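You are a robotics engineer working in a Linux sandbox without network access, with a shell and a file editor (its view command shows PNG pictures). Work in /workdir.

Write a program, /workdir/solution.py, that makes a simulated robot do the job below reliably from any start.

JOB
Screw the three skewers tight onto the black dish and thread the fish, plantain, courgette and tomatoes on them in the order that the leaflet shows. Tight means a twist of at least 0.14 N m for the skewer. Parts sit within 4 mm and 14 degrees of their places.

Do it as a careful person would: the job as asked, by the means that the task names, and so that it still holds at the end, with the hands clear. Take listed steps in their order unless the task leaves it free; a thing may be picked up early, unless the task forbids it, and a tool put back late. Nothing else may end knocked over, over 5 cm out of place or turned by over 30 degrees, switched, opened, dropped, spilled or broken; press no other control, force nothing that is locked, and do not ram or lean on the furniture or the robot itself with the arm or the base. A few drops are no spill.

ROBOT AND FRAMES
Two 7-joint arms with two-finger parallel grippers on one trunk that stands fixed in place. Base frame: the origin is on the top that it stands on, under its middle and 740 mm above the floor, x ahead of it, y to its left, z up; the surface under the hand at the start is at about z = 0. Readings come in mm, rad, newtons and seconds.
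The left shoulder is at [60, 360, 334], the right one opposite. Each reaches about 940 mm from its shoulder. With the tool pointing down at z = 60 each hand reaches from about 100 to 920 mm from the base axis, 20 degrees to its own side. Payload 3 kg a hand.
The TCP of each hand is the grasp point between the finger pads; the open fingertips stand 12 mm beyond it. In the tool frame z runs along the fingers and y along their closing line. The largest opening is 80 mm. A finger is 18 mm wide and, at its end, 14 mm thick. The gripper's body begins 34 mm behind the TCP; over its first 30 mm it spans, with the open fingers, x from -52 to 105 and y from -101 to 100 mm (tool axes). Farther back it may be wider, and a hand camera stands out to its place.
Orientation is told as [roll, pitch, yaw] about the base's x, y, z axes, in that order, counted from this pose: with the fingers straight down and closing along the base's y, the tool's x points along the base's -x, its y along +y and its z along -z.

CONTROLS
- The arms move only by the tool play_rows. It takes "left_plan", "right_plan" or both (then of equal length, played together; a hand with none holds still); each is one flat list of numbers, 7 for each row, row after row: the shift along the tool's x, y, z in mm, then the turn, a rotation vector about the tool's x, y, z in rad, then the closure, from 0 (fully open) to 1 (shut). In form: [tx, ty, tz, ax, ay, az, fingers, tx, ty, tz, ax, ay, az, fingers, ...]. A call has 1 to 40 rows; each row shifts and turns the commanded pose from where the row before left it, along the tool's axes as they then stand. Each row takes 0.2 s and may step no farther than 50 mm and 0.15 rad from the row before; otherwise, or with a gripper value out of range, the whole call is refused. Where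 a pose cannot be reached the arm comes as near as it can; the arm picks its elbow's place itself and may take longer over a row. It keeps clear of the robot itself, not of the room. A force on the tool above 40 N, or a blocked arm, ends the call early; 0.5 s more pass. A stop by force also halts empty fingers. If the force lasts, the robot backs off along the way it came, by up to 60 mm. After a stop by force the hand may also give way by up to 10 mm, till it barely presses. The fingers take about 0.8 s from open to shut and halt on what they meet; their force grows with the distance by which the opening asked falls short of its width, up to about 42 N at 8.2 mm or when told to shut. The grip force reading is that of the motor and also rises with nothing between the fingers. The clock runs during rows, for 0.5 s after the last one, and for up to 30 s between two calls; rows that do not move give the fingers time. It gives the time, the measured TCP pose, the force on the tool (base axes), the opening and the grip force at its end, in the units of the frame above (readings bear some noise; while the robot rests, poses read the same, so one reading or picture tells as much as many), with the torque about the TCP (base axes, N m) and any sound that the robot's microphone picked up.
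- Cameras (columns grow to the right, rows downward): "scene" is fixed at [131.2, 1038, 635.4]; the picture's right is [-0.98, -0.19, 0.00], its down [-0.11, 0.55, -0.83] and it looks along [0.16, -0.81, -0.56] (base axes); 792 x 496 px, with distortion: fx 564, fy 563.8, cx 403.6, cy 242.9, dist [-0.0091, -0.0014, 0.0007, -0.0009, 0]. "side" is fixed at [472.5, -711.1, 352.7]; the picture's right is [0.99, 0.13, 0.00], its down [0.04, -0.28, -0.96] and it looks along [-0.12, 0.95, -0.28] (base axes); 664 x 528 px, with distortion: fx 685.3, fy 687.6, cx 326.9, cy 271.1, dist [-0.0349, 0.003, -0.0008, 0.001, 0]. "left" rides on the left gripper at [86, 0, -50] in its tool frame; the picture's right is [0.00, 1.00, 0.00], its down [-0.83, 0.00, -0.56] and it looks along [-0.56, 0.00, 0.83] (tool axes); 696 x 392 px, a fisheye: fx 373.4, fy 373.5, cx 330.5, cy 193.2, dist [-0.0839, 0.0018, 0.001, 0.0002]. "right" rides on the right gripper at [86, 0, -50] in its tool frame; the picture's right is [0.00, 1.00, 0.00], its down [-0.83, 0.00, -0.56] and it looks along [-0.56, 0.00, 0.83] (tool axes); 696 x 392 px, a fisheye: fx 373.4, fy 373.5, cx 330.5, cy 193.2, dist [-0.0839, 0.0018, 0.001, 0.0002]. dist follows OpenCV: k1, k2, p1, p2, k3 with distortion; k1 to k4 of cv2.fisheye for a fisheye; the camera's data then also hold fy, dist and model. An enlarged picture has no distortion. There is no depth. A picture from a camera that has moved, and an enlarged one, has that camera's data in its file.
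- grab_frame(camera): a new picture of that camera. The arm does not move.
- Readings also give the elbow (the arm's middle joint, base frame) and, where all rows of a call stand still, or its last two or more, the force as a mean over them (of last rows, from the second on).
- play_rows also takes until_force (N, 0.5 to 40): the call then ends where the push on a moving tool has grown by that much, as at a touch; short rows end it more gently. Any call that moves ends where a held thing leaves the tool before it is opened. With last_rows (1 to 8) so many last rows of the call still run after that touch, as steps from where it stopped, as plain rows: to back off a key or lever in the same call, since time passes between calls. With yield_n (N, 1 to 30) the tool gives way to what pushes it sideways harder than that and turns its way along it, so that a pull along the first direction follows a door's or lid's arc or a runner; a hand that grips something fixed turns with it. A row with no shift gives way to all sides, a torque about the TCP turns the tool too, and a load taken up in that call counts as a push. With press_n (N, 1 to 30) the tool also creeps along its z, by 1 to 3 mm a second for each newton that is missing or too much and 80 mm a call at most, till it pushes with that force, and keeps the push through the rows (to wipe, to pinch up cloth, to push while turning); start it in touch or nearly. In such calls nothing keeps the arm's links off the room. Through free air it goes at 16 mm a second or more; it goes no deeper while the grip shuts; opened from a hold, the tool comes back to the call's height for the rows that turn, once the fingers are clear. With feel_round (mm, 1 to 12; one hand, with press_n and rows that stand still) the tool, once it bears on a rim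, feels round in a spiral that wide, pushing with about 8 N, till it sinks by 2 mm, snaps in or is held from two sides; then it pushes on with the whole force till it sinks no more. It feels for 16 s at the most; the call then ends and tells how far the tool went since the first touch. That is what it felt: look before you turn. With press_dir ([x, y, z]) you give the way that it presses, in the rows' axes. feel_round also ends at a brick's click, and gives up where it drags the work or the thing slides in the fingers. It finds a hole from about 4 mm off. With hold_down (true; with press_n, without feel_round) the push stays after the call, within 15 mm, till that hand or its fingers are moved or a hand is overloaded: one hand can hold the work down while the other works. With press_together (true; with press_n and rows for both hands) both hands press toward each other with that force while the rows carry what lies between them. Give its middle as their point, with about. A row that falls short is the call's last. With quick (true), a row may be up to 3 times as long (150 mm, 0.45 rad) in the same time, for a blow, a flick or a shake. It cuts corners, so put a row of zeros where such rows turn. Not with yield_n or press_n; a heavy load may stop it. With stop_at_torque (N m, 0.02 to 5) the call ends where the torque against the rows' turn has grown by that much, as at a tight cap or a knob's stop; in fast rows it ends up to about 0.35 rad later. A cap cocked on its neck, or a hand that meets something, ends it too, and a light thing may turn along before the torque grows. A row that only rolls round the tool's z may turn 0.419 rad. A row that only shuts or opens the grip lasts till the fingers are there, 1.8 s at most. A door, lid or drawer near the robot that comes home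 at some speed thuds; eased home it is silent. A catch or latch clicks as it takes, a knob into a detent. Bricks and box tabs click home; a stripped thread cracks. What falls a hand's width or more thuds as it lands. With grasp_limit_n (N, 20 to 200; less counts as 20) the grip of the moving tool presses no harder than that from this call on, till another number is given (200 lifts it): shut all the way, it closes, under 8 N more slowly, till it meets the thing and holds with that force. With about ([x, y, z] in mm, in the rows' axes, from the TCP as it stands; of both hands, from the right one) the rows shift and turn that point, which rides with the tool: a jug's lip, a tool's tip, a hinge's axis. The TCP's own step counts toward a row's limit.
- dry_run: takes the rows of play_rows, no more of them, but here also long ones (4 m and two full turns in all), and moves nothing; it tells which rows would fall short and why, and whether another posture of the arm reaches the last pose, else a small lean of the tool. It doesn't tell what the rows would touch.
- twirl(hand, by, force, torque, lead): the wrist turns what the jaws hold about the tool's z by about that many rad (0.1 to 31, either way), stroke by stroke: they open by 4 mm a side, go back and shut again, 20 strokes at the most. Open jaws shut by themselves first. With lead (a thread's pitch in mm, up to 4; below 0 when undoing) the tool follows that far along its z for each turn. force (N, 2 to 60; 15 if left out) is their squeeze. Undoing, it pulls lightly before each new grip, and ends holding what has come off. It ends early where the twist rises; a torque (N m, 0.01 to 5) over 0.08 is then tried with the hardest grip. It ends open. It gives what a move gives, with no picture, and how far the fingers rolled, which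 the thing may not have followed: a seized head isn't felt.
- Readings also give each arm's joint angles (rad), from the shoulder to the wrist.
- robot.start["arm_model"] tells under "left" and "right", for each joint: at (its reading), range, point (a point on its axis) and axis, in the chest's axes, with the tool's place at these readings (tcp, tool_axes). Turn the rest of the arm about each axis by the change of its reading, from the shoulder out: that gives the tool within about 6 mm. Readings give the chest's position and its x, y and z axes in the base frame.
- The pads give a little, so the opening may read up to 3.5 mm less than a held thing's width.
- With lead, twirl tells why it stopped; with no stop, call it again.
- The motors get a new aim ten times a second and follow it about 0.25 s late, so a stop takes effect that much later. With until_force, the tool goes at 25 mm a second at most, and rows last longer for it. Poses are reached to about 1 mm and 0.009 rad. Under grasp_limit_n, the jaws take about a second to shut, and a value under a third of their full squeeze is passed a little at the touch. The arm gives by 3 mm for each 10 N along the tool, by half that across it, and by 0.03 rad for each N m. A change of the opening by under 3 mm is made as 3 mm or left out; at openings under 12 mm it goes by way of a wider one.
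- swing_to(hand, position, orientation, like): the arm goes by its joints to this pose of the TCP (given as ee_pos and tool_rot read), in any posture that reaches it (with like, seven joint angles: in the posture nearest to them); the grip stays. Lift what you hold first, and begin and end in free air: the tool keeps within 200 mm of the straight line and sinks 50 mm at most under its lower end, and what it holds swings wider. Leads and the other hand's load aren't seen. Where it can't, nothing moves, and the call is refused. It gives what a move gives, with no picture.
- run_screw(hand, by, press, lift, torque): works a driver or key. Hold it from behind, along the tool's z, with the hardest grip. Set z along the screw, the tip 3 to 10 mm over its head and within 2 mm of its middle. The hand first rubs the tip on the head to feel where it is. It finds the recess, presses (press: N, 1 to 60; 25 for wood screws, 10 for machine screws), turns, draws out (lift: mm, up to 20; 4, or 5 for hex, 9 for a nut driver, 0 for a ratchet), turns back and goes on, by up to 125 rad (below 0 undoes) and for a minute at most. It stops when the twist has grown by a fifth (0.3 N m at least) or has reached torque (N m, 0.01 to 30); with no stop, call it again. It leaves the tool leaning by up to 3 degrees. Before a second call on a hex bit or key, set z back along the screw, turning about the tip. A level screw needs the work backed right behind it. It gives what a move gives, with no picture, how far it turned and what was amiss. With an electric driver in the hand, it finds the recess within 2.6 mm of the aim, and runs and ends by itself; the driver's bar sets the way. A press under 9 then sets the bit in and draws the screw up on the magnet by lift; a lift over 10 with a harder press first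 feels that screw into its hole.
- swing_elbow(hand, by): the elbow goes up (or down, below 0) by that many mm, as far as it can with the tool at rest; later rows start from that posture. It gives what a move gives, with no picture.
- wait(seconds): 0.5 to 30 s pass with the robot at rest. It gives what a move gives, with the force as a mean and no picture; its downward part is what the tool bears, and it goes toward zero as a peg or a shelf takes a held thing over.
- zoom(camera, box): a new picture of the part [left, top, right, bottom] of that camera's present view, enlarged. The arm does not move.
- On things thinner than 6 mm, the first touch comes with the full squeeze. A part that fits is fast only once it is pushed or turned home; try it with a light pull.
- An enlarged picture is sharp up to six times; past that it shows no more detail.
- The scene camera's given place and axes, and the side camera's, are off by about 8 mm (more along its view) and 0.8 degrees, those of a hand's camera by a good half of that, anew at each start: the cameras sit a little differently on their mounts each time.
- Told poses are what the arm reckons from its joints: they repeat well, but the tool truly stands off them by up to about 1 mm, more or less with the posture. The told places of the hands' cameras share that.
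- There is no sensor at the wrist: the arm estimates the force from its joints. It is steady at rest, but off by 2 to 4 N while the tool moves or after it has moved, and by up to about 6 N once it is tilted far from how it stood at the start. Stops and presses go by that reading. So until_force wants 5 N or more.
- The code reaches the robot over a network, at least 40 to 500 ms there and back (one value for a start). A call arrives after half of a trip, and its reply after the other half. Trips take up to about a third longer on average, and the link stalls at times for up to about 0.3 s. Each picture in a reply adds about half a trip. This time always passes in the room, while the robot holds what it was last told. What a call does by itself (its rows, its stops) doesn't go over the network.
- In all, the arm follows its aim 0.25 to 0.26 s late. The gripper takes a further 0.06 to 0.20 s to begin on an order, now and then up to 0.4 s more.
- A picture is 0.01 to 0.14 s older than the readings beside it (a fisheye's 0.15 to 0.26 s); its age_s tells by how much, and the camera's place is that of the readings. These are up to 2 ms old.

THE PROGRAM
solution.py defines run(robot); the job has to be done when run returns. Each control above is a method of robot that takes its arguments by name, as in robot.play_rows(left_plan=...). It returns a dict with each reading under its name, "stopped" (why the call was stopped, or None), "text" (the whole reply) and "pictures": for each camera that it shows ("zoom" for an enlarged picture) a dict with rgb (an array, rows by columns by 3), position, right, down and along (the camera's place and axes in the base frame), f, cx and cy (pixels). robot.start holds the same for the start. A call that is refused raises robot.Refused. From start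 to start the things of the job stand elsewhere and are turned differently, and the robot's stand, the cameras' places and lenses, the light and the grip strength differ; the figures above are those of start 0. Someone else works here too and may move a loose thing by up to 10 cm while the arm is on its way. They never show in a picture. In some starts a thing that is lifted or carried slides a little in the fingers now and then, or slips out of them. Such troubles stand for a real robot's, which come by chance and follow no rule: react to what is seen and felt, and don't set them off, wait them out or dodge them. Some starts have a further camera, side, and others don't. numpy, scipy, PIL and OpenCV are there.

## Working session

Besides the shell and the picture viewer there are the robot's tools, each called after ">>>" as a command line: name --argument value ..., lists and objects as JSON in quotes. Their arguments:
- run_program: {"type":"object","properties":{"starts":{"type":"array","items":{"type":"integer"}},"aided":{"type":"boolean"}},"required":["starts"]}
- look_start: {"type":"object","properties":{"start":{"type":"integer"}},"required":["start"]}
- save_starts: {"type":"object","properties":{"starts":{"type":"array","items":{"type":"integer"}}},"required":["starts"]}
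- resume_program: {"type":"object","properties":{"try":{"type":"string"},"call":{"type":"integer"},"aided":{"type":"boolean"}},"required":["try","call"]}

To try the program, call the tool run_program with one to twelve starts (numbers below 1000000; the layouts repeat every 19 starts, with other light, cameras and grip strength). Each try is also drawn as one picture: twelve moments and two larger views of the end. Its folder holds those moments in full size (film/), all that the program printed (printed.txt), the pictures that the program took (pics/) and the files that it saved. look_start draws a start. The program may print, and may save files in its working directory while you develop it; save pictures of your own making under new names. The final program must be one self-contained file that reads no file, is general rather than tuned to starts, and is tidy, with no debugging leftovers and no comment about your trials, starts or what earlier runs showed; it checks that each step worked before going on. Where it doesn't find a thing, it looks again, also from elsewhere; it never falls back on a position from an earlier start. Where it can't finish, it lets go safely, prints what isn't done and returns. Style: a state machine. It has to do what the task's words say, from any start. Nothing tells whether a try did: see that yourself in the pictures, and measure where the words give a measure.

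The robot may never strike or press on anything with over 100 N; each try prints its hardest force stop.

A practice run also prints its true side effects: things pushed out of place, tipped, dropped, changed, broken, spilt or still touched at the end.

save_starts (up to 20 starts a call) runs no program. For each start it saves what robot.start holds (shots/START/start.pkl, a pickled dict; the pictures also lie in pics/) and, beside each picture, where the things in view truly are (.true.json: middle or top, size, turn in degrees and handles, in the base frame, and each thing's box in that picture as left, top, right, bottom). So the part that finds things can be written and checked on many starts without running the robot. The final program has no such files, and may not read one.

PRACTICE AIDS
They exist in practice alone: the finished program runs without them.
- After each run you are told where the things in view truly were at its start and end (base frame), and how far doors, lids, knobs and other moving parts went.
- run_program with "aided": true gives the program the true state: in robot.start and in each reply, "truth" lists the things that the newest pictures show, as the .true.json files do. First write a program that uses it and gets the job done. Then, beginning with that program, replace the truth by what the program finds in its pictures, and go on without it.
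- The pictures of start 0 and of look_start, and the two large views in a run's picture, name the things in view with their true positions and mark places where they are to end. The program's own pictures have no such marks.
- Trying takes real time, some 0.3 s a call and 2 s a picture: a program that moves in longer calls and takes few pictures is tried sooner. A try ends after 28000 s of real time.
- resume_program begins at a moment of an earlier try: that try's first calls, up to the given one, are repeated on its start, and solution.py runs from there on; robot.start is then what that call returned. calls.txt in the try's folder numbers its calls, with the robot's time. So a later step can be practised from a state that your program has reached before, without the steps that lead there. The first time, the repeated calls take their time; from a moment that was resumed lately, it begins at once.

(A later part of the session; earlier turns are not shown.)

```bash
cd /workdir && cat src/f_scene.py
```

```text
from e_arm import *

WALL = 750.0
BOARD_TOP = 12.0
PEG_TOP = 23.0
STUD_SPACING = 73.5
DISH_FLOOR = 6.0
NUT_TOP = 36.5
ROD_LENGTH = 126.5
TIP = NUT_TOP + ROD_LENGTH
GRIP_HEIGHT = ROD_LENGTH - 24
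CELL = 4
FLOOR = np.moveaxis(np.mgrid[20:740:CELL, -860:860:CELL], 0, -1).astype(float)


def rounded_box(length, width, radius, z):
    ways = np.linspace(0, 2 * np.pi, 28, endpoint=False) + np.pi / 28
    ways = np.column_stack([np.cos(ways), np.sin(ways)])
    flat = np.sign(ways) * (np.array([length, width]) / 2 - radius) + radius * ways / np.cos(np.pi / 28)
    return np.c_[flat, np.full(28, z)]


def along(outline, spacing):
    """Points all along a closed outline."""
    sides = zip(outline, np.roll(outline, -1, axis=0))
    return np.vstack([np.linspace(a, b, int(np.linalg.norm(b - a) / spacing) + 1, endpoint=False) for a, b in sides])


def balls(points, radius):
    points = np.reshape(points, (-1, 3))
    return np.c_[points, np.full(len(points), radius)]


def column(x, y, top, radius):
    return balls([(x, y, z) for z in np.arange(0, top, radius / 2)], radius)


ROBOT_COLUMNS = np.r_[
    column(60, 360, 420, 66),
    column(60, -360, 420, 66),
    balls([(60, side * 360, z) for side in (1, -1) for z in (0, 260, 334)], 76),
    column(0, 0, 100, 52),  # the stand between the arms, its plate and its pole
    balls([(x, y, 103) for x in (30, 57) for y in (-16, 16)], 24),
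    column(-25, 0, 800, 45),
]


class Thing:
    """A piece of food or a skewer. Its axes are None till it has been seen from near."""

    def __init__(self, kind, centre, axes=None):
        self.kind, self.centre, self.axes = kind, np.array(centre, float), axes
        self.failures = 0
        self.missed = []  # the closing lines of the grasps that failed

    def breadth(self):
        """A held thing's width between the fingers."""
        return 5 if self.kind is SKEWER else np.ptp(self.kind.body @ self.axes[1])

    def opening(self):
        return self.breadth() + 15

    def depth(self):
        """How far its lowest part lies under its centre."""
        nut = np.r_[ring(12.5, 0), ring(12.5, -NUT_HEIGHT)]
        return -((nut if self.kind is SKEWER else self.kind.body) @ self.axes[2]).min()

    def lies(self):
        return self.axes[2, 2] < 0.7

    def balls(self):
        axes = np.eye(3) if self.axes is None else self.axes
        if self.kind is SKEWER:
            rod = np.outer(np.linspace(0, ROD_LENGTH - 2.5, 32), axes[:, 2])
            nut = np.r_[ring(8, -4), ring(8, 4 - NUT_HEIGHT)][::4] @ axes.T
            return np.r_[balls(self.centre + rod, 2.5), balls(self.centre + nut, 5)]
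        if self.axes is None:
            return balls(self.centre, self.kind.reach + 3)
        return np.r_[balls(self.centre + self.kind.body @ axes.T, 1), balls(self.centre, self.kind.height / 2)]


class Slab:
    """A flat thing of a known shape on the table: its middle and the way of its long side."""

    def __init__(self, x, y, yaw):
        self.numbers = np.array([x, y, yaw])
        self.axes = turn("z", yaw)

    def place(self, points):
        return np.array(points, float) @ self.axes.T + [*self.numbers[:2], 0]

    def covers(self, point):
        return (abs((point - self.place(0 * UP)) @ self.axes)[:2] < np.divide(self.size, 2)).all()

    def outline(self, view, within):
        """The rim of the patch of its colour, as far as that lies near where its rim should."""
        grown, shrunk = (along(rounded_box(*np.add(self.size, 2 * d), 30, 12), 20) for d in (within, -within))
        band = view.cover(self.place(grown)) & ~view.cover(self.place(shrunk))
        labels, areas, _ = patches(view.masks[self.colour], 3)
        patch = np.isin(labels, 1 + np.flatnonzero(areas > 1000 * view.scale(self.place(0 * UP)) ** 2))
        return Outline(view, ndimage.binary_fill_holes(patch), band & view.open, 240)

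    def misfit(self, outline, swell):
        """The swell is how many pixels the patch looks larger all round than it is."""
        errors = np.min([outline.misfit(self.place(body)) for body in self.bodies], axis=0)
        return errors - swell / outline.view.scale(self.place(0 * UP))

    def refitted(self, views, swell, within):
        """The thing as the views show it, and how well they agree on it."""
        outlines = [o for o in (self.outline(view, within) for view in views) if len(o.pixels) > 100]
        if not outlines:
            return self, 0.0

        def misfit(numbers):
            return np.concatenate([type(self)(*numbers).misfit(outline, swell) for outline in outlines])

        numbers = fit(misfit, self.numbers, [8, 8, 0.08])
        return type(self)(*numbers), agreement(misfit(numbers))


class Dish(Slab):
    """The black dish, whose own x points to its tab."""

    colour, size = "black", (235, 120)
    bodies = (
        np.r_[rounded_box(235, 120, 30, 17), rounded_box(229, 117, 27, 0)],
        np.r_[rounded_box(40, 49, 2, 16), rounded_box(40, 49, 2, 12)] + [121.5, 0, 0],
    )

    def stud(self, index, z):
        return self.place([(index - 1) * STUD_SPACING, 0, z])

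    def balls(self):
        rim = np.r_[along(rounded_box(230, 115, 28, 15), 4), along(self.bodies[1][:28], 4) - [0, 0, 2]]
        bottom = [(x, y, DISH_FLOOR - 4) for x in range(-104, 105, 8) for y in range(-48, 49, 8)]
        return np.r_[balls(self.place(rim), 2.5), balls(self.place(bottom), 4)]


class WoodenBoard(Slab):
    colour, size = "orange", (238, 208)
    bodies = (np.r_[rounded_box(*size, 1, BOARD_TOP), rounded_box(*size, 1, 0)],)

    def balls(self):
        top = [(x, y, BOARD_TOP - 2) for x in range(-114, 115, 6) for y in range(-99, 100, 6)]
        return balls(self.place(np.r_[along(rounded_box(235, 205, 1, BOARD_TOP - 2), 3), top]), 1.5)


class BlueBoard(WoodenBoard):
    colour = "blue"


class Post:
    """One of the dish's studs with what stands on it."""

    def __init__(self, index, recipe):
        self.index, self.recipe = index, recipe
        self.has_skewer = self.screwed = self.tight = False
        self.threaded = self.failures = 0
        self.askew = 0.0  # how far the piece that was threaded last has turned in its fall

    def level(self, count):
        """The height of the top of so many pieces."""
        return NUT_TOP + sum(kind.height for kind in self.recipe[:count])

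    def heights(self, kind):
        """The heights at which it has something of this kind's colour."""
        if kind is SKEWER:
            return [25, NUT_TOP] if self.has_skewer else [25]
        tops = [self.level(n + 1) for n in range(self.threaded) if self.recipe[n] is kind]
        return [top - down for top in tops for down in (0, kind.height)]

    def balls(self, dish):
        parts = [balls(dish.stud(self.index, 0) + ring(9, 13)[::4], 5), balls(dish.stud(self.index, 25), 4)]
        if self.has_skewer:
            parts.append(Thing(SKEWER, dish.stud(self.index, NUT_TOP + 4 * (not self.screwed))).balls())
        for n, kind in enumerate(self.recipe[: self.threaded]):
            parts.append(Thing(kind, dish.stud(self.index, self.level(n) + kind.height / 2), dish.axes).balls())
        return np.vstack(parts)


def votes(views, names, z):
    """For each cell of the table, how many views show one of these materials at this height over it."""
    cells = np.c_[FLOOR.reshape(-1, 2), np.full(FLOOR.size // 2, z)]
    total = sum(view.sample(np.any([view.masks[n] for n in names], axis=0) & view.open, cells) * 1 for view in views)
    return total.reshape(FLOOR.shape[:2])


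def largest(cells, thinnest):
    labels, areas, _ = patches(cells, thinnest / CELL)
    return labels == 1 + areas.argmax() if len(areas) else labels > 0


def rectangle(cells):
    """The middle of the smallest rectangle round some cells, and the way of its long side."""
    middle, (length, width), degrees = cv2.minAreaRect(np.float32(FLOOR[cells]))
    return *middle, np.radians(degrees + 90 * (width > length))


class Scene:
    """What is known of the table and the things on it."""

    def __init__(self, recipes):
        self.posts = [Post(index, recipe) for index, recipe in enumerate(recipes)]
        self.dish = None
        self.boards, self.pegs, self.loose, self.unconfirmed = [], [], [], []
        self.furniture = ROBOT_COLUMNS
        self.table = self.bare = np.zeros(FLOOR.shape[:2], bool)

    def map_table(self, views):
        """Finds the bare table, the boards and the leaflet."""
        self.bare = patches(votes(views, ["table"], 0) > 0, 5)[0] > 0
        self.table = self.hull(largest(self.bare, 20), box=True)
        boards = [self.showing(views, board.colour, BOARD_TOP) for board in (WoodenBoard, BlueBoard)]
        if not all(cells.any() for cells in boards):
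            raise Trouble("a board is not to be seen")
        self.boards = [
            board(*rectangle(cells)).refitted(views, 0, 14)[0] for board, cells in zip((WoodenBoard, BlueBoard), boards)
        ]
        covered = self.table & ~np.any([self.bare, self.showing(views, "black", 15), *map(self.hull, boards)], axis=0)
        covered = ndimage.binary_opening(covered & (FLOOR[..., 0] > 400), np.ones((15, 15)))
        covered = self.hull(largest(covered, 20))
        ramp = np.minimum(np.cumsum(covered, axis=0) * CELL * 2 - CELL, 280)
        leaflet = balls(np.c_[FLOOR[covered], ramp[covered]], 1.5)
        self.furniture = np.vstack([ROBOT_COLUMNS, leaflet, *(board.balls() for board in self.boards)])
        self.table = ndimage.binary_erosion(self.table & ~covered, iterations=4, border_value=1)

    def showing(self, views, name, z):
        """The largest stretch of the table where most views show this material at this height."""
        others = [other for other in ("table", "black", "grey", "blue") if other != name]
        cells = ndimage.binary_fill_holes(votes(views, [name], z) > votes(views, others, z))
        return largest(cells & self.table, 50)

    @staticmethod
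    def hull(cells, box=False):
        """The cells within the convex hull of some cells, or within the smallest rectangle round them."""
        points = np.int32(np.argwhere(cells)[:, ::-1])
        filled = np.zeros(cells.shape, np.uint8)
        if len(points):
            outline = cv2.boxPoints(cv2.minAreaRect(points)).round() if box else cv2.convexHull(points)
            cv2.fillConvexPoly(filled, np.int32(outline), 1)
        return filled > 0

    @staticmethod
    def within(cells, point):
        i, j = np.round((point[:2] - FLOOR[0, 0]) / CELL).astype(int)
        return 0 <= i < cells.shape[0] and 0 <= j < cells.shape[1] and cells[i, j]

    def find_dish(self, views, swell=0.0):
        """The dish as the views show it anywhere on the table, or None."""
        cells = self.showing(views, "black", 15)
        if cells.sum() * CELL**2 < 15000:
            return None
        *middle, yaw = rectangle(cells)
        guesses = [Dish(*(middle - 9 * turn("z", a)[:2, 0]), a) for a in (yaw, yaw + np.pi)]
        if self.dish:
            guesses = [max(guesses, key=lambda guess: guess.axes[:, 0] @ self.dish.axes[:, 0])]
        return max((guess.refitted(views, swell, 28) for guess in guesses), key=lambda found: found[1])[0]

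    def sightings(self, view, kind):
        """Where a wide view shows patches of the colour and size of a loose thing of this kind."""
        taken = [self.dish.stud(post.index, z) for post in self.posts for z in post.heights(kind)]
        if kind is PLANTAIN:
            view = self.without_wood(view)
        labels, _, middles = patches(seeds(view, kind), 3)
        places = []
        for label, (box, middle) in enumerate(zip(ndimage.find_objects(labels), middles), 1):
            roughly = view.at_height(middle, 25)[0]
            for pixel in lumps(np.pad(labels[box] == label, 1), view.scale(roughly), kind):
                place = view.at_height(pixel + [box[1].start - 1, box[0].start - 1], self.ground(roughly) + 18)[0]
                sight = unit(place - view.eye)
                on_post = any(np.linalg.norm(np.cross(point - view.eye, sight)) < kind.reach for point in taken)
                on_robot = (np.linalg.norm(ROBOT_COLUMNS[:, :3] - place, axis=1) < ROBOT_COLUMNS[:, 3]).any()
                whole = view.sample(view.open, place + ring(16, 0)).all()
                if whole and self.within(self.table, place) and not (on_post or on_robot):
                    places.append(place)
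        return places

    def find_things(self, views):
        """Lists the loose things anew: of each kind as many as are still wanted, the most often seen."""
        earlier, self.loose, ranked = self.loose, [], []
        for kind in (SKEWER, *KINDS):
            seen = [(place, view.eye) for view in views for place in self.sightings(view, kind)]
            seen.sort(key=lambda pair: unit(pair[0] - pair[1])[2])
            groups = []
            for place, eye in seen:
                group = next((g for g in groups if np.linalg.norm(g[0] - place) < 25), None)
                groups.append([place]) if group is None else group.append(place)
            doubts = np.reshape([thing.centre for thing in self.unconfirmed if thing.kind is kind], (-1, 3))
            for group in groups:
                doubted = (np.linalg.norm(doubts - group[0], axis=1) < 25).sum()
                ranked.append((len(group) / 3**doubted, Thing(kind, group[0])))
        for _, thing in sorted(ranked, key=lambda pair: -pair[0]):
            lacking = sum(other.kind is thing.kind for other in self.loose) < self.wanted(thing.kind)
            if lacking and all(np.linalg.norm(other.centre - thing.centre) > 20 for other in self.loose):
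                self.loose.append(thing)
        for thing, old in itertools.product(self.loose, earlier):
            if thing.kind is old.kind and np.linalg.norm((thing.centre - old.centre)[:2]) < 15:
                thing.failures = old.failures

    def wanted(self, kind):
        if kind is SKEWER:
            return sum(not post.has_skewer for post in self.posts)
        return sum(post.recipe[post.threaded :].count(kind) for post in self.posts)

    def follow(self, view, in_hand=None):
        """Notes where a wide view shows that things have been moved; gives where it shows each."""
        shown = {}
        for kind in (SKEWER, *KINDS):
            things = [thing for thing in self.loose if thing.kind is kind and thing is not in_hand]
            places = self.sightings(view, kind) if things else []
            pairs = sorted(
                (np.linalg.norm(np.cross(thing.centre - place, unit(place - view.eye))), i, j)
                for (i, thing), (j, place) in itertools.product(enumerate(things), enumerate(places))
            )
            taken = []
            for apart, i, j in pairs:
                thing = things[i]
                if thing in shown or j in taken or apart > 140:
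                    continue
                if apart > 17:
                    if not view.sample(view.open, thing.centre)[0]:
                        continue
                    thing.centre, thing.axes = places[j], None
                shown[thing] = places[j]
                taken.append(j)
        return shown

    def put_on(self, post, thing):
        self.loose.remove(thing)
        post.threaded += thing.kind is not SKEWER
        post.has_skewer = True

    def neighbours(self, body):
        """The loose things that may be in a hand's way to a body of balls, the nearest first."""
        apart = {thing: distance.cdist(body[:, :3], thing.balls()[:, :3]).min() for thing in self.loose}
        return sorted((thing for thing in apart if 0 < apart[thing] < 110), key=apart.get)

    def ground(self, point):
        """The height of what a thing stands on at a point."""
        return DISH_FLOOR if self.dish.covers(point) else BOARD_TOP * any(board.covers(point) for board in self.boards)

    def resting_pose(self, glimpses):
        """A loose thing's pose, and how well it fits; one that stands nearly level on the ground is put so."""
        kind = glimpses[0].kind
        centre, axes, quality = fit_skewer(glimpses) if kind is SKEWER else fit_piece(glimpses)
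        up = axes[:, np.abs(axes[2]).argmax() if kind is FISH else 2]
        if abs(up[2]) < np.cos(np.radians(9)):
            return centre, axes, quality
        level = from_rotvec(np.cross(up, UP) * np.sign(up[2])) @ axes
        height = self.ground(centre) + Thing(kind, centre, level).depth()
        if abs(centre[2] - height) < 5:
            centre[2] = height
        return adjusted(glimpses, centre, level, 3 * np.eye(3)[:2], [0.1 * UP] * (kind.corners > 0))[:2] + (quality,)

    def without_wood(self, view):
        """The view with the wooden board, a shade less green and too large, taken out of the plantain's masks."""
        top = self.boards[0].balls()[:, :3]
        board = ndimage.binary_dilation(view.cover(top), iterations=8)
        shades = view.ungreen[board & view.masks["orange"]]
        if not len(shades):
            return view
        labels, areas, _ = patches(board & (view.ungreen > np.percentile(shades, 70) - 0.018), 3)
        large = 1 + np.flatnonzero(areas > 1500 * view.scale(top.mean(axis=0)) ** 2)
        wood = np.isin(labels, np.r_[large, labels[[1, -2]].ravel(), labels[:, [1, -2]].ravel()]) & (labels > 0)
        view = copy.copy(view)
        view.masks = {**view.masks, **{name: view.masks[name] & ~wood for name in ("plantain", "slice")}}
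        return view

    def glimpse(self, view, thing, near, within):
        """A glimpse of a thing near a point, kept apart from the pieces beside it."""
        beside = [other for other in self.loose if other is not thing and other.kind is not SKEWER]
        view = view.without([other.balls() for other in beside if 20 < np.linalg.norm(other.centre - near) < 55])
        return Glimpse(self.without_wood(view) if thing.kind is PLANTAIN else view, thing.kind, near, within)

    def obstacles(self, *without):
        """Everything that a hand must keep off, as balls."""
        parts = [self.furniture, *self.pegs] + [thing.balls() for thing in self.loose if thing not in without]
        if self.dish:
            parts += [self.dish.balls()] + [post.balls(self.dish) for post in self.posts if post not in without]
        return np.vstack(parts)
```

```bash
cd /workdir && cat src/g_plan.py; cat src/dev.py; cat tmp/x.sh tmp/f tmp/sh.py tmp/ld.py
```

```text
from f_scene import *

CRUISE = 235.0
CRUISE_GAP = 15.0
STROKE = 3 * np.pi / TEETH  # a tooth and a half: a nut that follows the fingers looks most unlike before
LEANS = np.radians([0, 15, 30, 45, 55, -15, -30, -45, -60, -75, 65, 75, 87])
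LYING_LEANS = np.radians([45, 60, 75, 87, 110, 130, -50, -70, -87, -110, -130])
YAWS = np.arange(24) * np.pi / 12
SWING_GAP = 20.0
HAND_BALLS = np.r_[
    balls([(0, y, 4) for y in (-40, 40)], 16),
    balls([(0, y, -43) for y in (-9, 9)], 41),
    balls([(0, y, -57) for y in np.linspace(-75, 75, 5)], 26),
    balls((68, 0, -71), 27),
    balls([(0, 0, z) for z in np.linspace(-130, -210, 4)], 44),
]


def robot_bounds(parked):
    """The room round the trunk and a parked arm that the robot keeps the other arm out of, as balls."""
    _, _, points, axes = parked.joints.forward(parked.joints.posture(*parked.parking[0]))
    shoulder = points[0]
    return np.r_[
        balls([(60, side * 360, 101) for side in (1, -1)], 114),
        column(-28, 0, 150, 52),
        balls([(-25, 0, z) for z in range(180, 800, 30)], 18),
        balls(np.linspace(shoulder - 154 * UP, shoulder, 5), 68),
        balls(np.linspace(shoulder, points[2], 10), 80),
        balls(np.linspace(shoulder - 79 * axes[1], shoulder + 79 * axes[1], 5), 80),
    ]


def apart(some, others):
    """The least distance between two sets of balls."""
    return (distance.cdist(some[:, :3], others[:, :3]) - some[:, 3:] - others[:, 3]).min()


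def hand_balls(p, R):
    return np.c_[HAND_BALLS[:, :3] @ R.T + p, HAND_BALLS[:, 3]]


def body_gap(arm, posture):
    """How far the hand, the wrist and the forearm keep from those bounds, and the hand from its own shoulder."""
    p, R, points, _ = arm.joints.forward(posture)
    hand = hand_balls(p, R)
    links = np.r_[balls(np.linspace(points[6], points[5], 3), 45), balls(np.linspace(points[5], points[3], 8), 76)]
    shoulder = balls(np.linspace(points[0] - 154 * UP, points[0] - 14 * UP, 5), 83)
    return min(apart(np.r_[hand, links], arm.bounds), apart(hand, shoulder))


def clearance(obstacles, p, R, boxes):
    """How far the boxes of a hand at this pose keep from the obstacles, up to 25 mm."""
    local = (obstacles[:, :3] - p) @ R
    slack = obstacles[:, 3:] + 25
    near = ((local > boxes[:, 0].min(axis=0) - slack) & (local < boxes[:, 1].max(axis=0) + slack)).all(axis=1)
    outside = np.maximum(np.maximum(boxes[:, 0] - local[near, None], local[near, None] - boxes[:, 1]), 0)
    return (np.linalg.norm(outside, axis=2) - obstacles[near, 3:]).min(initial=25)


def gap(obstacles, p, R, boxes):
    """The clearance with the table and the wall counted in; the table's height is known best."""
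    placed = corners(boxes).reshape(-1, 3) @ R.T + p
    return min(clearance(obstacles, p, R, boxes), 2 * placed[:, 2].min(), WALL + 25 - placed[:, 0].max())


def arm_gap(arm, obstacles, posture):
    """How far the forearm and the wrist keep from the wall and the obstacles."""
    points = arm.joints.forward(posture)[2]
    links = np.linspace(points[3], points[4], 4)[1:]
    others = obstacles[len(ROBOT_COLUMNS) :]
    nearest = np.linalg.norm(links[:, None] - others[:, :3], axis=2).min(initial=200)
    return min(nearest, WALL + 25 - links[:, 0].max()) - 75


def around(obstacles, point, radius):
    """The robot's columns and the other obstacles near a point of the table."""
    near = np.linalg.norm(obstacles[:, :2] - point[:2], axis=1) < radius
    near[: len(ROBOT_COLUMNS)] = True
    return obstacles[near]


def cruise(held):
    """The height at which a hand, with what it holds, passes over the skewers."""
    return CRUISE + 95 * (held is not None and held.kind is SKEWER)


class Descent:
    """A hand's way down: from the top straight down to where it is ready, and on to its end."""

    def __init__(self, arm, p, R, opening, back=45 * UP, held=None, drawback=0.0, stroke=0.0, margin=2.5):
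        self.arm, self.p, self.R, self.opening = arm, p, R, opening
        self.held, self.drawback, self.margin = held, drawback, margin
        self.turned = turn("z", -stroke) @ R
        self.ready = p + back
        self.top = np.r_[self.ready[:2], cruise(held)]

    def possible(self, obstacles):
        """Whether the whole way is within reach and free."""
        joints, boxes = self.arm.joints, hand_boxes(self.opening)
        posture = joints.posture(self.top, self.R)
        if posture is None or body_gap(self.arm, posture) < SWING_GAP + 3:
            return False
        for p, R in [(p, self.R) for p in (*np.linspace(self.top, self.ready, 3), self.p)] + [(self.p, self.turned)]:
            posture = joints.solve(p, R, posture, free=ELBOW_UP, margin=0.05)
            if posture is None or arm_gap(self.arm, obstacles, posture) < 5 or body_gap(self.arm, posture) < -6:
                return False
        way = np.r_[np.linspace(self.p, self.ready, 6), np.linspace(self.ready, self.top, 12)[1:]]
        gaps = [gap(obstacles, p, self.R, boxes) for p in way]
        return min(*gaps, gap(obstacles, self.p, self.turned, boxes)) >= self.margin and gaps[-1] > CRUISE_GAP

    def cost(self, obstacles):
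        """Low for an upright hand with room round it, a relaxed wrist and a middling reach."""
        boxes = hand_boxes(self.opening)
        from_robot = apart(hand_balls(self.p, self.R), self.arm.bounds)
        room = gap(obstacles, self.p, self.R, boxes) if from_robot > -6 else 0
        if room < self.margin:
            return np.inf
        lowest = self.p[2] + (corners(boxes) @ self.R[2]).min()
        beside = clearance(obstacles[obstacles[:, 2] + obstacles[:, 3] > lowest], self.p, self.R, boxes)
        out = self.p - 210 * self.R[:, 2] - self.arm.joints.shoulder
        twist = np.arccos(np.clip(-unit(out[:2]) @ unit(self.R[:2, 0] + 1e-6), -1, 1))
        lean = np.arccos(np.clip(-self.R[2, 2], -1, 1))
        cramped = 0.2 * max(0, 12 - beside) + 0.1 * max(0, 5 - room, 15 - from_robot) + max(0, 1 - from_robot)
        return cramped + 1.5 * lean + 0.1 * twist + abs(np.linalg.norm(out) - 450) / 400 + self.drawback


def usable(descents, obstacles):
    """Those of the descents that are possible, the best first."""
    descents = list(descents)
    if descents:
        obstacles = around(obstacles, descents[0].p, 400)
        nearby = around(obstacles, descents[0].p, 230)
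        costs = [descent.cost(nearby) for descent in descents]
        yield from (descents[i] for i in np.argsort(costs) if costs[i] < np.inf and descents[i].possible(obstacles))


def free(arm, obstacles, posture, boxes):
    p, R = arm.joints.forward(posture)[:2]
    clear_of_robot = body_gap(arm, posture) >= min(SWING_GAP, body_gap(arm, arm.read("joint angles")) - 1)
    return clear_of_robot and gap(obstacles, p, R, boxes) > CRUISE_GAP - 3 and arm_gap(arm, obstacles, posture) > 0


def routes(arm, obstacles, goal, boxes):
    """The postures on each free way to the goal: straight there, or drawn in so as not to sweep wide."""
    start = arm.read("joint angles")
    drawn_in = [np.r_[a, DRAWN_IN, b] for a, b in np.linspace(start, goal, 3)[:, [0, 6]]]
    for stops in ([goal], [drawn_in[1], goal], [drawn_in[0], goal], [drawn_in[2], goal], [*drawn_in[::2], goal]):
        way = np.vstack([np.linspace(a, b, 9)[1:] for a, b in zip([start, *stops], stops)])[::-1]
        if all(free(arm, obstacles, q, boxes) for q in way):
            yield stops


def viewpoint(target, R, shift=0.0):
    """The TCP's place from which the camera looks at the target, or by the shift beside it."""
    sight = R @ CAMERA_SIGHT
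    p = target - R @ CAMERA + shift * R[:, 1]
    return p + sight * (CRUISE - p[2]) / sight[2]


def look_poses(arm, obstacles, target, earlier, wish=None):
    """Poses for a look at the target, from the best down; each differs from the earlier sights."""
    here, options = arm.aim, []
    for yaw, lean in itertools.product(YAWS[::2], np.radians([34, 17, 0, 50, 62])):
        R = hand_axes(yaw, lean)
        p, sight = viewpoint(target, R), R @ CAMERA_SIGHT
        apart = min([np.arccos(min(1, sight @ other)) for other in earlier], default=1)
        offsets = obstacles[:, :3] - target
        in_line = (offsets @ -sight > 40) & (np.linalg.norm(np.cross(offsets, sight), axis=1) < obstacles[:, 3] + 22)
        cost = np.linalg.norm(p - here[0]) / 400 + np.linalg.norm(rotvec(here[1].T @ R)) / 3
        cost += 2 * in_line.any() + 5 * max(0, 0.55 - apart) + (0 if earlier else 8 * (1 + sight[2]))
        cost += 0 if wish is None else 4 * (sight @ wish)
        options.append((cost, p, R))
    for _, p, R in sorted(options, key=lambda option: option[0]):
        yield p, R


def taking(arm, thing, axes, p, R, **options):
    """The descent that takes a thing, and the thing as the tool's frame will have it."""
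    held = Thing(thing.kind, (thing.centre - p) @ R, R.T @ axes)
    descent = Descent(arm, p, R, held.opening(), held=held, **options)
    descent.drawback += 2 * sum(abs(line @ R[:, 1]) > 0.98 for line in thing.missed)
    return descent


def grasps(arm, thing):
    """Ways to take a skewer by its rod, or a piece of food across its hole or else by its ends."""
    kind = thing.kind
    if kind is SKEWER and thing.lies():
        for spin, lean in itertools.product(YAWS, LYING_LEANS):
            R = thing.axes @ hand_axes(spin, lean)
            for far, lift in itertools.product((16, 26, 36, 48, 60, 80), (3, 5.5, 8)) if R[2, 2] < -0.6 else []:
                p = thing.centre + far * thing.axes[:, 2] - lift * R[:, 2]
                yield taking(arm, thing, thing.axes, p, R, back=-45 * R[:, 2], drawback=lift / 5 + abs(far - 36) / 60)
        return
    if kind is SKEWER:
        p = thing.centre + GRIP_HEIGHT * thing.axes[:, 2]
        for spin, lean in itertools.product(YAWS, LEANS[:5]):
            yield taking(arm, thing, thing.axes, p, thing.axes @ hand_axes(spin, lean))
        return
    hands = [(hand_axes(spin, lean), kind is FISH and i % 6 > 0) for i, spin in enumerate(YAWS) for lean in LEANS]
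    hands += [(turn("x", np.pi / 2) @ hand_axes(0, lean), True) for lean in YAWS]
    for axes, (hand, awkward) in itertools.product((thing.axes, thing.axes @ turn("y", np.pi)), hands):
        R = axes @ hand
        if axes[2, 2] > -0.5 and R[2, 2] < -0.55 and R[2, 0] > -0.3 and abs(R[2, 1]) < 0.62:
            up = unit(UP - R[2, 1] * R[:, 1])
            best, highest = (0, 8) if kind is TOMATO else (6, (kind.body @ axes.T @ up).max() + 3)
            for lift in np.arange(best / 2, highest, 2 if kind is TOMATO else 3):
                drawback = lift / 30 + max(0, lift - best - 3) / 4 + awkward
                yield taking(arm, thing, axes, thing.centre + lift * up, R, back=-45 * R[:, 2], drawback=drawback)


def fingertip_grasps(arm, thing):
    """Ways to take a piece of food with the fingers' very ends, where there is no room for more."""
    kind = thing.kind
    axes = thing.axes if thing.axes[2, 2] > -0.5 else thing.axes @ turn("y", np.pi)
    level = axes if axes[2, 2] > 0.9 else turn("z", np.arctan2(*axes[1::-1, 2]))
    places = [(0, 0, 6), (-5, 0, 6), (0, 0, 9.5), (-5, 0, 9.5), (-9, 0, 9.5)][: {SKEWER: 0, TOMATO: 4}.get(kind)]
    for spin, lean, roll in itertools.product(YAWS, np.radians([0, 20, 40, 45, 48, 51, 55]), np.radians([0, 10, -10])):
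        R = level @ hand_axes(spin, lean, roll)
        for place in places:
            drawback = np.linalg.norm(place) / 10 + 4 * abs(roll) + 2 * (kind is FISH) * abs(np.sin(2 * spin))
            yield taking(arm, thing, axes, thing.centre - R @ place, R, back=-45 * R[:, 2], drawback=drawback, margin=1)


def carrying(arm, held, centre, axes, **options):
    """The descent that brings what the hand holds to this pose."""
    R = axes @ held.axes.T
    return Descent(arm, centre - R @ held.centre, R, held.opening(), held=held, **options)


def deliveries(arm, held, dish, post):
    """The descents that bring what the hand holds onto a stud or a skewer, turned as the leaflet shows."""
    kind = held.kind
    square = abs(held.axes[1, 2]) < 0.1 and (kind is not FISH or abs(held.axes[1]).max() > 0.99)
    if not (square and -0.3 < np.arctan2(held.axes[0, 2], -held.axes[2, 2]) < 1.05):
        return []
    spins = {FISH: [0], PLANTAIN: np.arange(5) * 0.4 * np.pi}.get(kind, YAWS)
    poses = [dish.axes @ turn("z", spin) for spin in spins]
    if kind is SKEWER:
        return [carrying(arm, held, dish.stud(post.index, NUT_TOP), axes, back=22 * UP) for axes in poses]
    depth = 29 - held.centre @ held.axes[:, 2]
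    back = (depth + kind.height / 2 + 12) * UP
    return [carrying(arm, held, dish.stud(post.index, TIP - depth), axes, back=back) for axes in poses]


def free_spots(scene, obstacles):
    """Places on the bare table with room for a hand, the roomiest and most central first, off hemmed-in things."""
    taken = ~scene.bare
    for i, j in np.round((obstacles[:, :2] - FLOOR[0, 0]) / CELL).astype(int):
        if 0 <= i < taken.shape[0] and 0 <= j < taken.shape[1]:
            taken[i, j] = True
    room = ndimage.distance_transform_edt(~taken) * CELL
    worth = np.minimum(room, 70) - np.linalg.norm((FLOOR - [380, 0]) * [1.5, 1], axis=2) / 12
    worth[room < 36] = -np.inf
    hemmed_in = [thing.centre for thing in scene.loose if thing.failures >= 3]
    for point in hemmed_in + [scene.dish.stud(post.index, 0) for post in scene.posts]:
        worth -= 50 * (np.linalg.norm(FLOOR - point[:2], axis=2) < 150)
    spots = []
    while len(spots) < 8 and np.isfinite(worth.max()):
        spots.append(FLOOR[np.unravel_index(worth.argmax(), worth.shape)])
        worth[np.linalg.norm(FLOOR - spots[-1], axis=2) < 90] = -np.inf
    return spots


def upright(held):
    """The poses in which a held thing stands, or will fall upright, each with its drawback."""
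    tilts = {SKEWER: [0], TOMATO: [0, 0.2, -0.2]}.get(held.kind, [0, 0.25, -0.25, 0.5, -0.5])
    return [(held.axes.T @ turn("y", t) @ held.axes, 3 * abs(t)) for t in tilts if abs(held.axes[1, 2]) < 0.1]


def set_downs(arm, held, spot, poses):
    """The descents that put the held thing on a spot, in one of these poses but turned any way round."""
    for yaw, (pose, drawback) in itertools.product(YAWS[::2], poses):
        axes = turn("z", yaw) @ pose
        yield carrying(arm, held, np.r_[spot, Thing(held.kind, 0 * UP, axes).depth() + 0.5], axes, drawback=drawback)


def rod_grasps(arm, dish, post):
    """Ways to take a skewer on its stud with the hand upright, so that the wrist can spin it."""
    return [Descent(arm, dish.stud(post.index, NUT_TOP + GRIP_HEIGHT + 3), hand_axes(yaw), 40) for yaw in YAWS]


def leaning_grasps(arm, p, yaws, opening, stroke):
    """Ways to grip a thing on a post and turn it, with the hand leaning so that the rod passes beside the camera."""
    for yaw, roll in itertools.product(yaws, np.radians([7, -7])):
        yield Descent(arm, p, hand_axes(yaw, np.radians(40), roll), opening, 25 * UP, stroke=stroke)


def nut_grasps(arm, dish, post):
    return leaning_grasps(arm, dish.stud(post.index, NUT_TOP + 0.5), dish.numbers[2] + YAWS, 40, STROKE)


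def top_piece_grasps(arm, dish, post):
    sides, opening = (4, 46) if post.recipe[post.threaded] is FISH else (10, 52)
    yaws = dish.numbers[2] + post.askew + np.arange(sides) * 2 * np.pi / sides
    return leaning_grasps(arm, dish.stud(post.index, post.level(post.threaded + 1) - 4), yaws, opening, post.askew)
# ---- development hooks
import pickle,time as _t,os,glob,sys as _sys
RESUME=None
np.set_printoptions(suppress=True,precision=2,linewidth=200)
D=dict(time=0,truth=[],shots=[],state='',n=0,job=None)
def _kind(n): return {k.name:k for k in (*KINDS,SKEWER)}[n]
class _P(pickle.Pickler):
    def persistent_id(s,o):
        if isinstance(o,Kind): return ('kind',o.name)
        if isinstance(o,Proxy): return ('robot',)
        if isinstance(o,type) and o.__name__ in('Job','Arm','Scene','Dish','WoodenBoard','BlueBoard','Post','Thing','Descent','Kinematics'): return ('class',o.__name__)
        if isinstance(o,dict) and 'pictures' in o: return ('reading',{k:v for k,v in o.items() if k not in('pictures','truth')})
class _U(pickle.Unpickler):
    def persistent_load(s,p): return _kind(p[1]) if p[0]=='kind' else D['robot'] if p[0]=='robot' else globals()[p[1]] if p[0]=='class' else p[1]
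_L=open('log.txt','a')
_print=print
def print(*a,**k): _print(*a,file=_L,flush=True); _print(*a) if not str(a[0]).startswith(('  ','==')) else None
def log(*a): print('  ',*a)
class Proxy:
    def __init__(s,r): s.r=r; s.start=r.start; s.Refused=r.Refused
    def __getattr__(s,n):
        def f(**k):
            D['n']+=1
            try: r=getattr(s.r,n)(**k)
            except s.Refused as e: log('REFUSED',n,str(e)[:80],np.round(k.get('position',0))); raise
            D['time']=r.get('time',D['time'])
            if r.get('pictures'):
                T=r.get('truth') or []; D['truth']=T['things'] if isinstance(T,dict) else T
            h=k.get('hand') or ('left' if 'left_plan' in k else 'right')
            extra=[l for l in r['text'].split('\n') if not l.startswith(('left','right','chest','time','stopped'))] if n in('twirl','play_rows','swing_to','wait') else []
            if n=='swing_to' and not r.get('stopped') and np.abs(np.array(r[h+'_joint angles'])-k['like']).max()>0.2: log('POSTURE',np.array(r[h+'_joint angles']),np.array(k['like']))
            if n=='dry_run':
                if 'every row is in reach' not in r['text']: log('DRY',r['text'][:300])
                return r
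            if r.get('stopped') or any(extra) or any(x in k for x in('until_force','stop_at_torque','grasp_limit_n','press_n')):
                log('#%d'%D['n'],n,{a:b for a,b in k.items() if a in('until_force','stop_at_torque','grasp_limit_n','press_n')},r[h+'_ee_pos'],'F',r[h+'_force'],'Tz',r[h+'_ft_torque'][2],'op',r[h+'_opening'],r[h+'_gripper_force'],(r['stopped'] or '')[:110].replace('the force on the tool changed by as much as was asked; the commanded pose now lies on the row','TOUCH'),' | '.join(extra)[:300])
            return r
        return f
def truth_of(kind,c):
    T=[t for t in D['truth'] if kind.name in t['name'] and t['size'][0]<60]
    if not T: return ''
    def cen(t): return np.array(t['centre'],float)-([0,0,54] if kind is SKEWER else 0)
    t=min(T,key=lambda t:np.linalg.norm(cen(t)-c)); return 'err %s tilt %s yaw %s'%((c-cen(t)).round(1),t['tilt'],t['yaw'])
def _pose(A): return 'tilt %.0f yaw %.0f'%(np.degrees(np.arccos(min(1,A[2,2]))),np.degrees(np.arctan2(A[1,0],A[0,0])))
_adj=adjusted
def adjusted(g,c,A,*a,**k):
    r=_adj(g,c,A,*a,**k); who=_sys._getframe(1).f_code.co_name
    if who not in('fit_piece','<listcomp>','slide'): log(who,g[0].kind.name,r[0].round(1),'d',(r[0]-c).round(1),_pose(r[1]),'q %.2f'%r[2],'||',truth_of(g[0].kind,r[0]))
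    return r
_fp=fit_piece
def fit_piece(g):
    r=_fp(g); log('fit',len(g),r[0].round(1),_pose(r[1]),'q %.2f'%r[2],'||',truth_of(g[0].kind,r[0])); return r
_fl=fit_lying
def fit_lying(v,n):
    r=_fl(v,n); log('lying',r[0].round(1),r[1][:,2].round(2),'q %.2f'%r[2],'||',truth_of(SKEWER,r[0]+54*r[1][:,2]-54*UP)); return r
_rf=Dish.refitted
def _refitted(s,*a):
    d,q=_rf(s,*a); log('dish',d.numbers.round(3),'d',(d.numbers-s.numbers).round(2),'q %.2f'%q); return d,q
Dish.refitted=_refitted
_cal=Job.calibrate
def _calibrate(s,arm,v):
    _cal(s,arm,v); log('calibrated',arm.side,arm.mount[:3],np.degrees(arm.mount[3:]),'swell %.2f'%arm.swell,s.scene.dish.numbers,[(t['centre'],t['yaw']) for t in D['truth'] if 'dish' in t['name']])
Job.calibrate=_calibrate
_beg=Job.begin
def _begin(s,d):
    r=_beg(s,d)
    if r: d=s.descent; log('descent',d.arm.side,d.p.round(),'yaw %.0f lean %.0f roll %.0f'%(np.degrees(np.arctan2(-d.R[0,1],d.R[1,1])),np.degrees(np.arcsin(d.R[2,0])),np.degrees(np.arcsin(d.R[2,1]))),d.held and (d.held.centre.round(1),d.held.axes[:,2].round(2)))
    else: log('no descent')
    return r
Job.begin=_begin
_view=Arm.view
def _v(s,pic):
    v=_view(s,pic); j=D['job']; q={k:x for k,x in pic.items() if k!='rgb'}; q['png']=cv2.imencode('.png',pic['rgb'])[1]
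    D['shots'].append(dict(state=D['state'],n=D['n'],hand=s.side,pic=q,p=s.pose()[0],R=s.pose()[1],mount=s.mount,T=s.table,swell=s.swell,opening=float(s.read('opening')),truth=D['truth'],kind=j.thing and j.thing.kind.name,
        thing=j.thing and (j.thing.centre,j.thing.axes),held=j.held and (j.held.centre,j.held.axes),dish=j.scene.dish and j.scene.dish.numbers,post=j.post and (j.post.index,j.post.threaded)))
    return v
Arm.view=_v
_ease=Arm.ease_shut
def _e(s,*a):
    n=D['n']; _ease(s,*a); log('eased',D['n']-n,'%.2f'%(80-80*s.closure),s.read('opening'),s.read('gripper_force'))
Arm.ease_shut=_e
_slide=Job.slide
def _s(s):
    r=_slide(s); c=s.held_pose()[0]; log('slide %.1f'%r,'grip',s.arm.read('opening'),s.arm.read('gripper_force'),truth_of(s.held.kind,c)); return r
Job.slide=_s
_feel=Arm.feel
def _f(s,p,R,step=3,**k):
    r=_feel(s,p,R,step,**k); j=D['job']
    if D['state']=='thread' and j.held and 'until_force' in k: log('depth %.1f'%(TIP-j.mouth()[2]),'off',(j.mouth()-j.scene.dish.stud(j.post.index,0))[:2].round(1),'STOP' if r else '')
    return r
Arm.feel=_f
_kn=knurl
def knurl(v,c):
    k=_kn(v,c); log('knurl','%.2f'%np.cos(k-D.get('k',k)).mean(),[t['yaw'] for t in D['truth'] if np.linalg.norm(np.array(t['centre'][:2])-c[:2])<6 and t['centre'][2]>50]); D['k']=k; return k
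def peek(s,tag):
    if not D['truth']: return
    D['robot'].grab_frame(camera='scene'); log('TRUTH',tag,[(t['centre'],t['yaw'],t['tilt']) for t in D['truth'] if np.linalg.norm(np.array(t['centre'][:2])-s.scene.dish.stud(s.post.index,0)[:2])<25])
_tw=Arm.twirl
def _twirl(s,a):
    r=_tw(s,a); peek(D['job'],'twirl'); return r
Arm.twirl=_twirl
def _wrap(name):
    f=getattr(Job,name)
    def g(s):
        D['state']=name
        with open('st_%04d_%s.pkl'%(D['n'],name),'wb') as o: _P(o).dump(s)
        print('== #%d t=%.0f cpu=%.0f %s %s %s'%(D['n'],D['time'],_t.process_time(),name,s.arm.side,(s.thing.kind.name,s.thing.centre.round(),s.post and s.post.index) if s.thing else ''),flush=True)
        r=f(s)
        if name in('tighten','inspect'): peek(s,name)
        if name=='survey': log([(t.kind.name[:4],*t.centre[:2].round().astype(int).tolist()) for t in s.scene.loose])
        return r
    g.__name__=name; setattr(Job,name,g)
for _n in [n for n in 'start survey choose locate pick miss make_room carry align set_down seat screw tighten thread inspect straighten recover finish report push_down raise_skewer review'.split() if hasattr(Job,n)]: _wrap(_n)
def run(robot):
    D['robot']=robot=Proxy(robot)
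    try:
        if RESUME:
            job=_U(open(RESUME,'rb')).load(); n,state=os.path.basename(RESUME)[3:-4].split('_',1); D['n']=int(n)
        else: job,state=Job(robot),'start'
        if RESUME: _sys.path.insert(0,'/workdir/tmp'); __import__('up').upgrade(job)
        D['job']=job; job.run(getattr(job,state))
    finally: pickle.dump(D['shots'],open('shots.pkl','wb'))
#!/bin/bash
cd /workdir; f=$(ls /workdir/runs/$1/st_$(printf %04d $2)_*.pkl | tail -1); echo $f; python build.py dev $f; [ -n "$3" ] && cat $3 >> solution.py; true
#!/bin/bash
# filtered log
/workdir/tmp/lg $1 $2 $3 | grep -v "^ #.*'uf': 8.* $\|^ dish\|'lim': 32\|knurl sk\|TRUTH tw" | sed -e 's/F \[[^]]*\] Tz [^ ]* //; s/\.\([], ]\)/\1/g; s/[()]//g' | cut -c1-150
import sys; sys.path.insert(0,'/workdir/tmp'); sys.path.insert(0,'/workdir/src')
from zm import sheet
from h_job import *
import pickle,glob
np.set_printoptions(suppress=True,precision=2,linewidth=200)
KN={k.name:k for k in (*KINDS,SKEWER)}
def shots(r): return pickle.load(open(r+'/shots.pkl','rb'))
def mk(s):
    pic=dict(s['pic']); pic['rgb']=cv2.imdecode(pic['png'],1)
    v=View(pic,s['R'],s['mount'],s['T']); padded=finger_boxes(s['opening'])+[[-3],[3]]
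    v.open=~np.any([v.cover(s['p']+b@s['R'].T) for b in corners(padded)],axis=0); return v
def iszoom(s): return s['pic'].get('model')!='fisheye'
def draw(g,c,A):
    im=g.view.rgb.copy(); im[~g.view.open]//=2; k=max(1,int(g.view.scale(c)/2.5))
    for o,col in((g.outline,(255,0,255)),(g.face,(0,255,255))):
        if o:
            for u in o.pixels: cv2.circle(im,tuple(int(a) for a in u),k,col,-1)
    if g.hole is not None: cv2.circle(im,tuple(int(a) for a in g.view.pixels(g.view.eye+g.hole*100)[0]),2*k,(0,255,255),-1)
    cv2.polylines(im,[cv2.convexHull(np.int32(g.view.pixels(g.kind.body@A.T+c)))],True,(255,255,0),max(1,k-1))
    return im
if __name__=='__main__':
    # sh.py cols width run:state[:zoom|frame] or run:n0-n1 ...
    ims=[];lab=[]
    for a in sys.argv[3:]:
        r,sel,*k=a.split(':')
        for s in shots(glob.glob('/workdir/runs/'+r)[0]):
            ok=s['state']==sel if sel[0].isalpha() else int(sel.split('-')[0])<=s['n']<=int(sel.split('-')[-1])
            if ok and (not k or iszoom(s)==(k[0]=='zoom')): ims.append(mk(s).rgb); lab.append('%s #%d %s'%(r,s['n'],s['state']))
    sheet(ims[:36],int(sys.argv[1]),int(sys.argv[2]),'/workdir/tmp/a.png',lab)
from sh import *
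import h_job
class _U(pickle.Unpickler):
    def persistent_load(s,p): return KN[p[1]] if p[0]=='kind' else None if p[0]=='robot' else getattr(h_job,p[1]) if p[0]=='class' else p[1]
def state(run,n,name='*'): return __import__('up').upgrade(_U(open(sorted(glob.glob('/workdir/runs/%s/st_%04d_%s.pkl'%(run,n,name)))[0],'rb')).load())
def ang(R): return 'yaw %.0f lean %.0f roll %.0f'%(np.degrees(np.arctan2(-R[0,1],R[1,1])),np.degrees(np.arcsin(R[2,0])),np.degrees(np.arcsin(R[2,1])))
def why(d,obstacles):
    obstacles=around(obstacles,d.p,400); j,boxes=d.arm.joints,hand_boxes(d.opening)
    g=gap(obstacles,d.p,d.R,boxes)
    if g<d.margin:
        k=np.argmin([gap(obstacles,d.p,d.R,b[None]) for b in boxes]); i=np.argmin([clearance(o[None],d.p,d.R,boxes[k][None]) for o in obstacles]); return 'end %.0f box %d %s'%(g,k,obstacles[i].round())
    q=j.posture(d.top,d.R)
    if q is None: return 'top reach'
    if body_gap(d.arm,q)<SWING_GAP+3: return 'top body'
    for p,R in [(p,d.R) for p in (*np.linspace(d.top,d.ready,3),d.p)]+[(d.p,d.turned)]:
        q=j.solve(p,R,q,free=ELBOW_UP,margin=0.05)
        if q is None: return 'reach'
        if arm_gap(d.arm,obstacles,q)<5: return 'arm gap'
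        if body_gap(d.arm,q)<-6: return 'body'
    way=np.r_[np.linspace(d.p,d.ready,6),np.linspace(d.ready,d.top,12)[1:]]; gaps=[gap(obstacles,p,d.R,boxes) for p in way]
    if min(gaps)<d.margin: return 'way %d %.0f'%(np.argmin(gaps),min(gaps))
    if gaps[-1]<=CRUISE_GAP: return 'top gap %.0f'%gaps[-1]
    if gap(obstacles,d.p,d.turned,boxes)<d.margin: return 'turned'
    return 'OK'
if __name__=='__main__':
    j=state(sys.argv[1],int(sys.argv[2])); O=j.scene.obstacles(j.thing); print(j.thing.centre,j.thing.axes.T)
    for arm in j.arms:
        for d in list(grasps(arm,j.thing))[1::3]:
            w=why(d,O); print(arm.side,ang(d.R),d.held.axes[:,2].round(2),w,(any(j.to_post(arm,d.held)),any(j.to_stand(arm,d.held))) if w=='OK' else '') if arm.side in sys.argv or w=='OK' else 0
```

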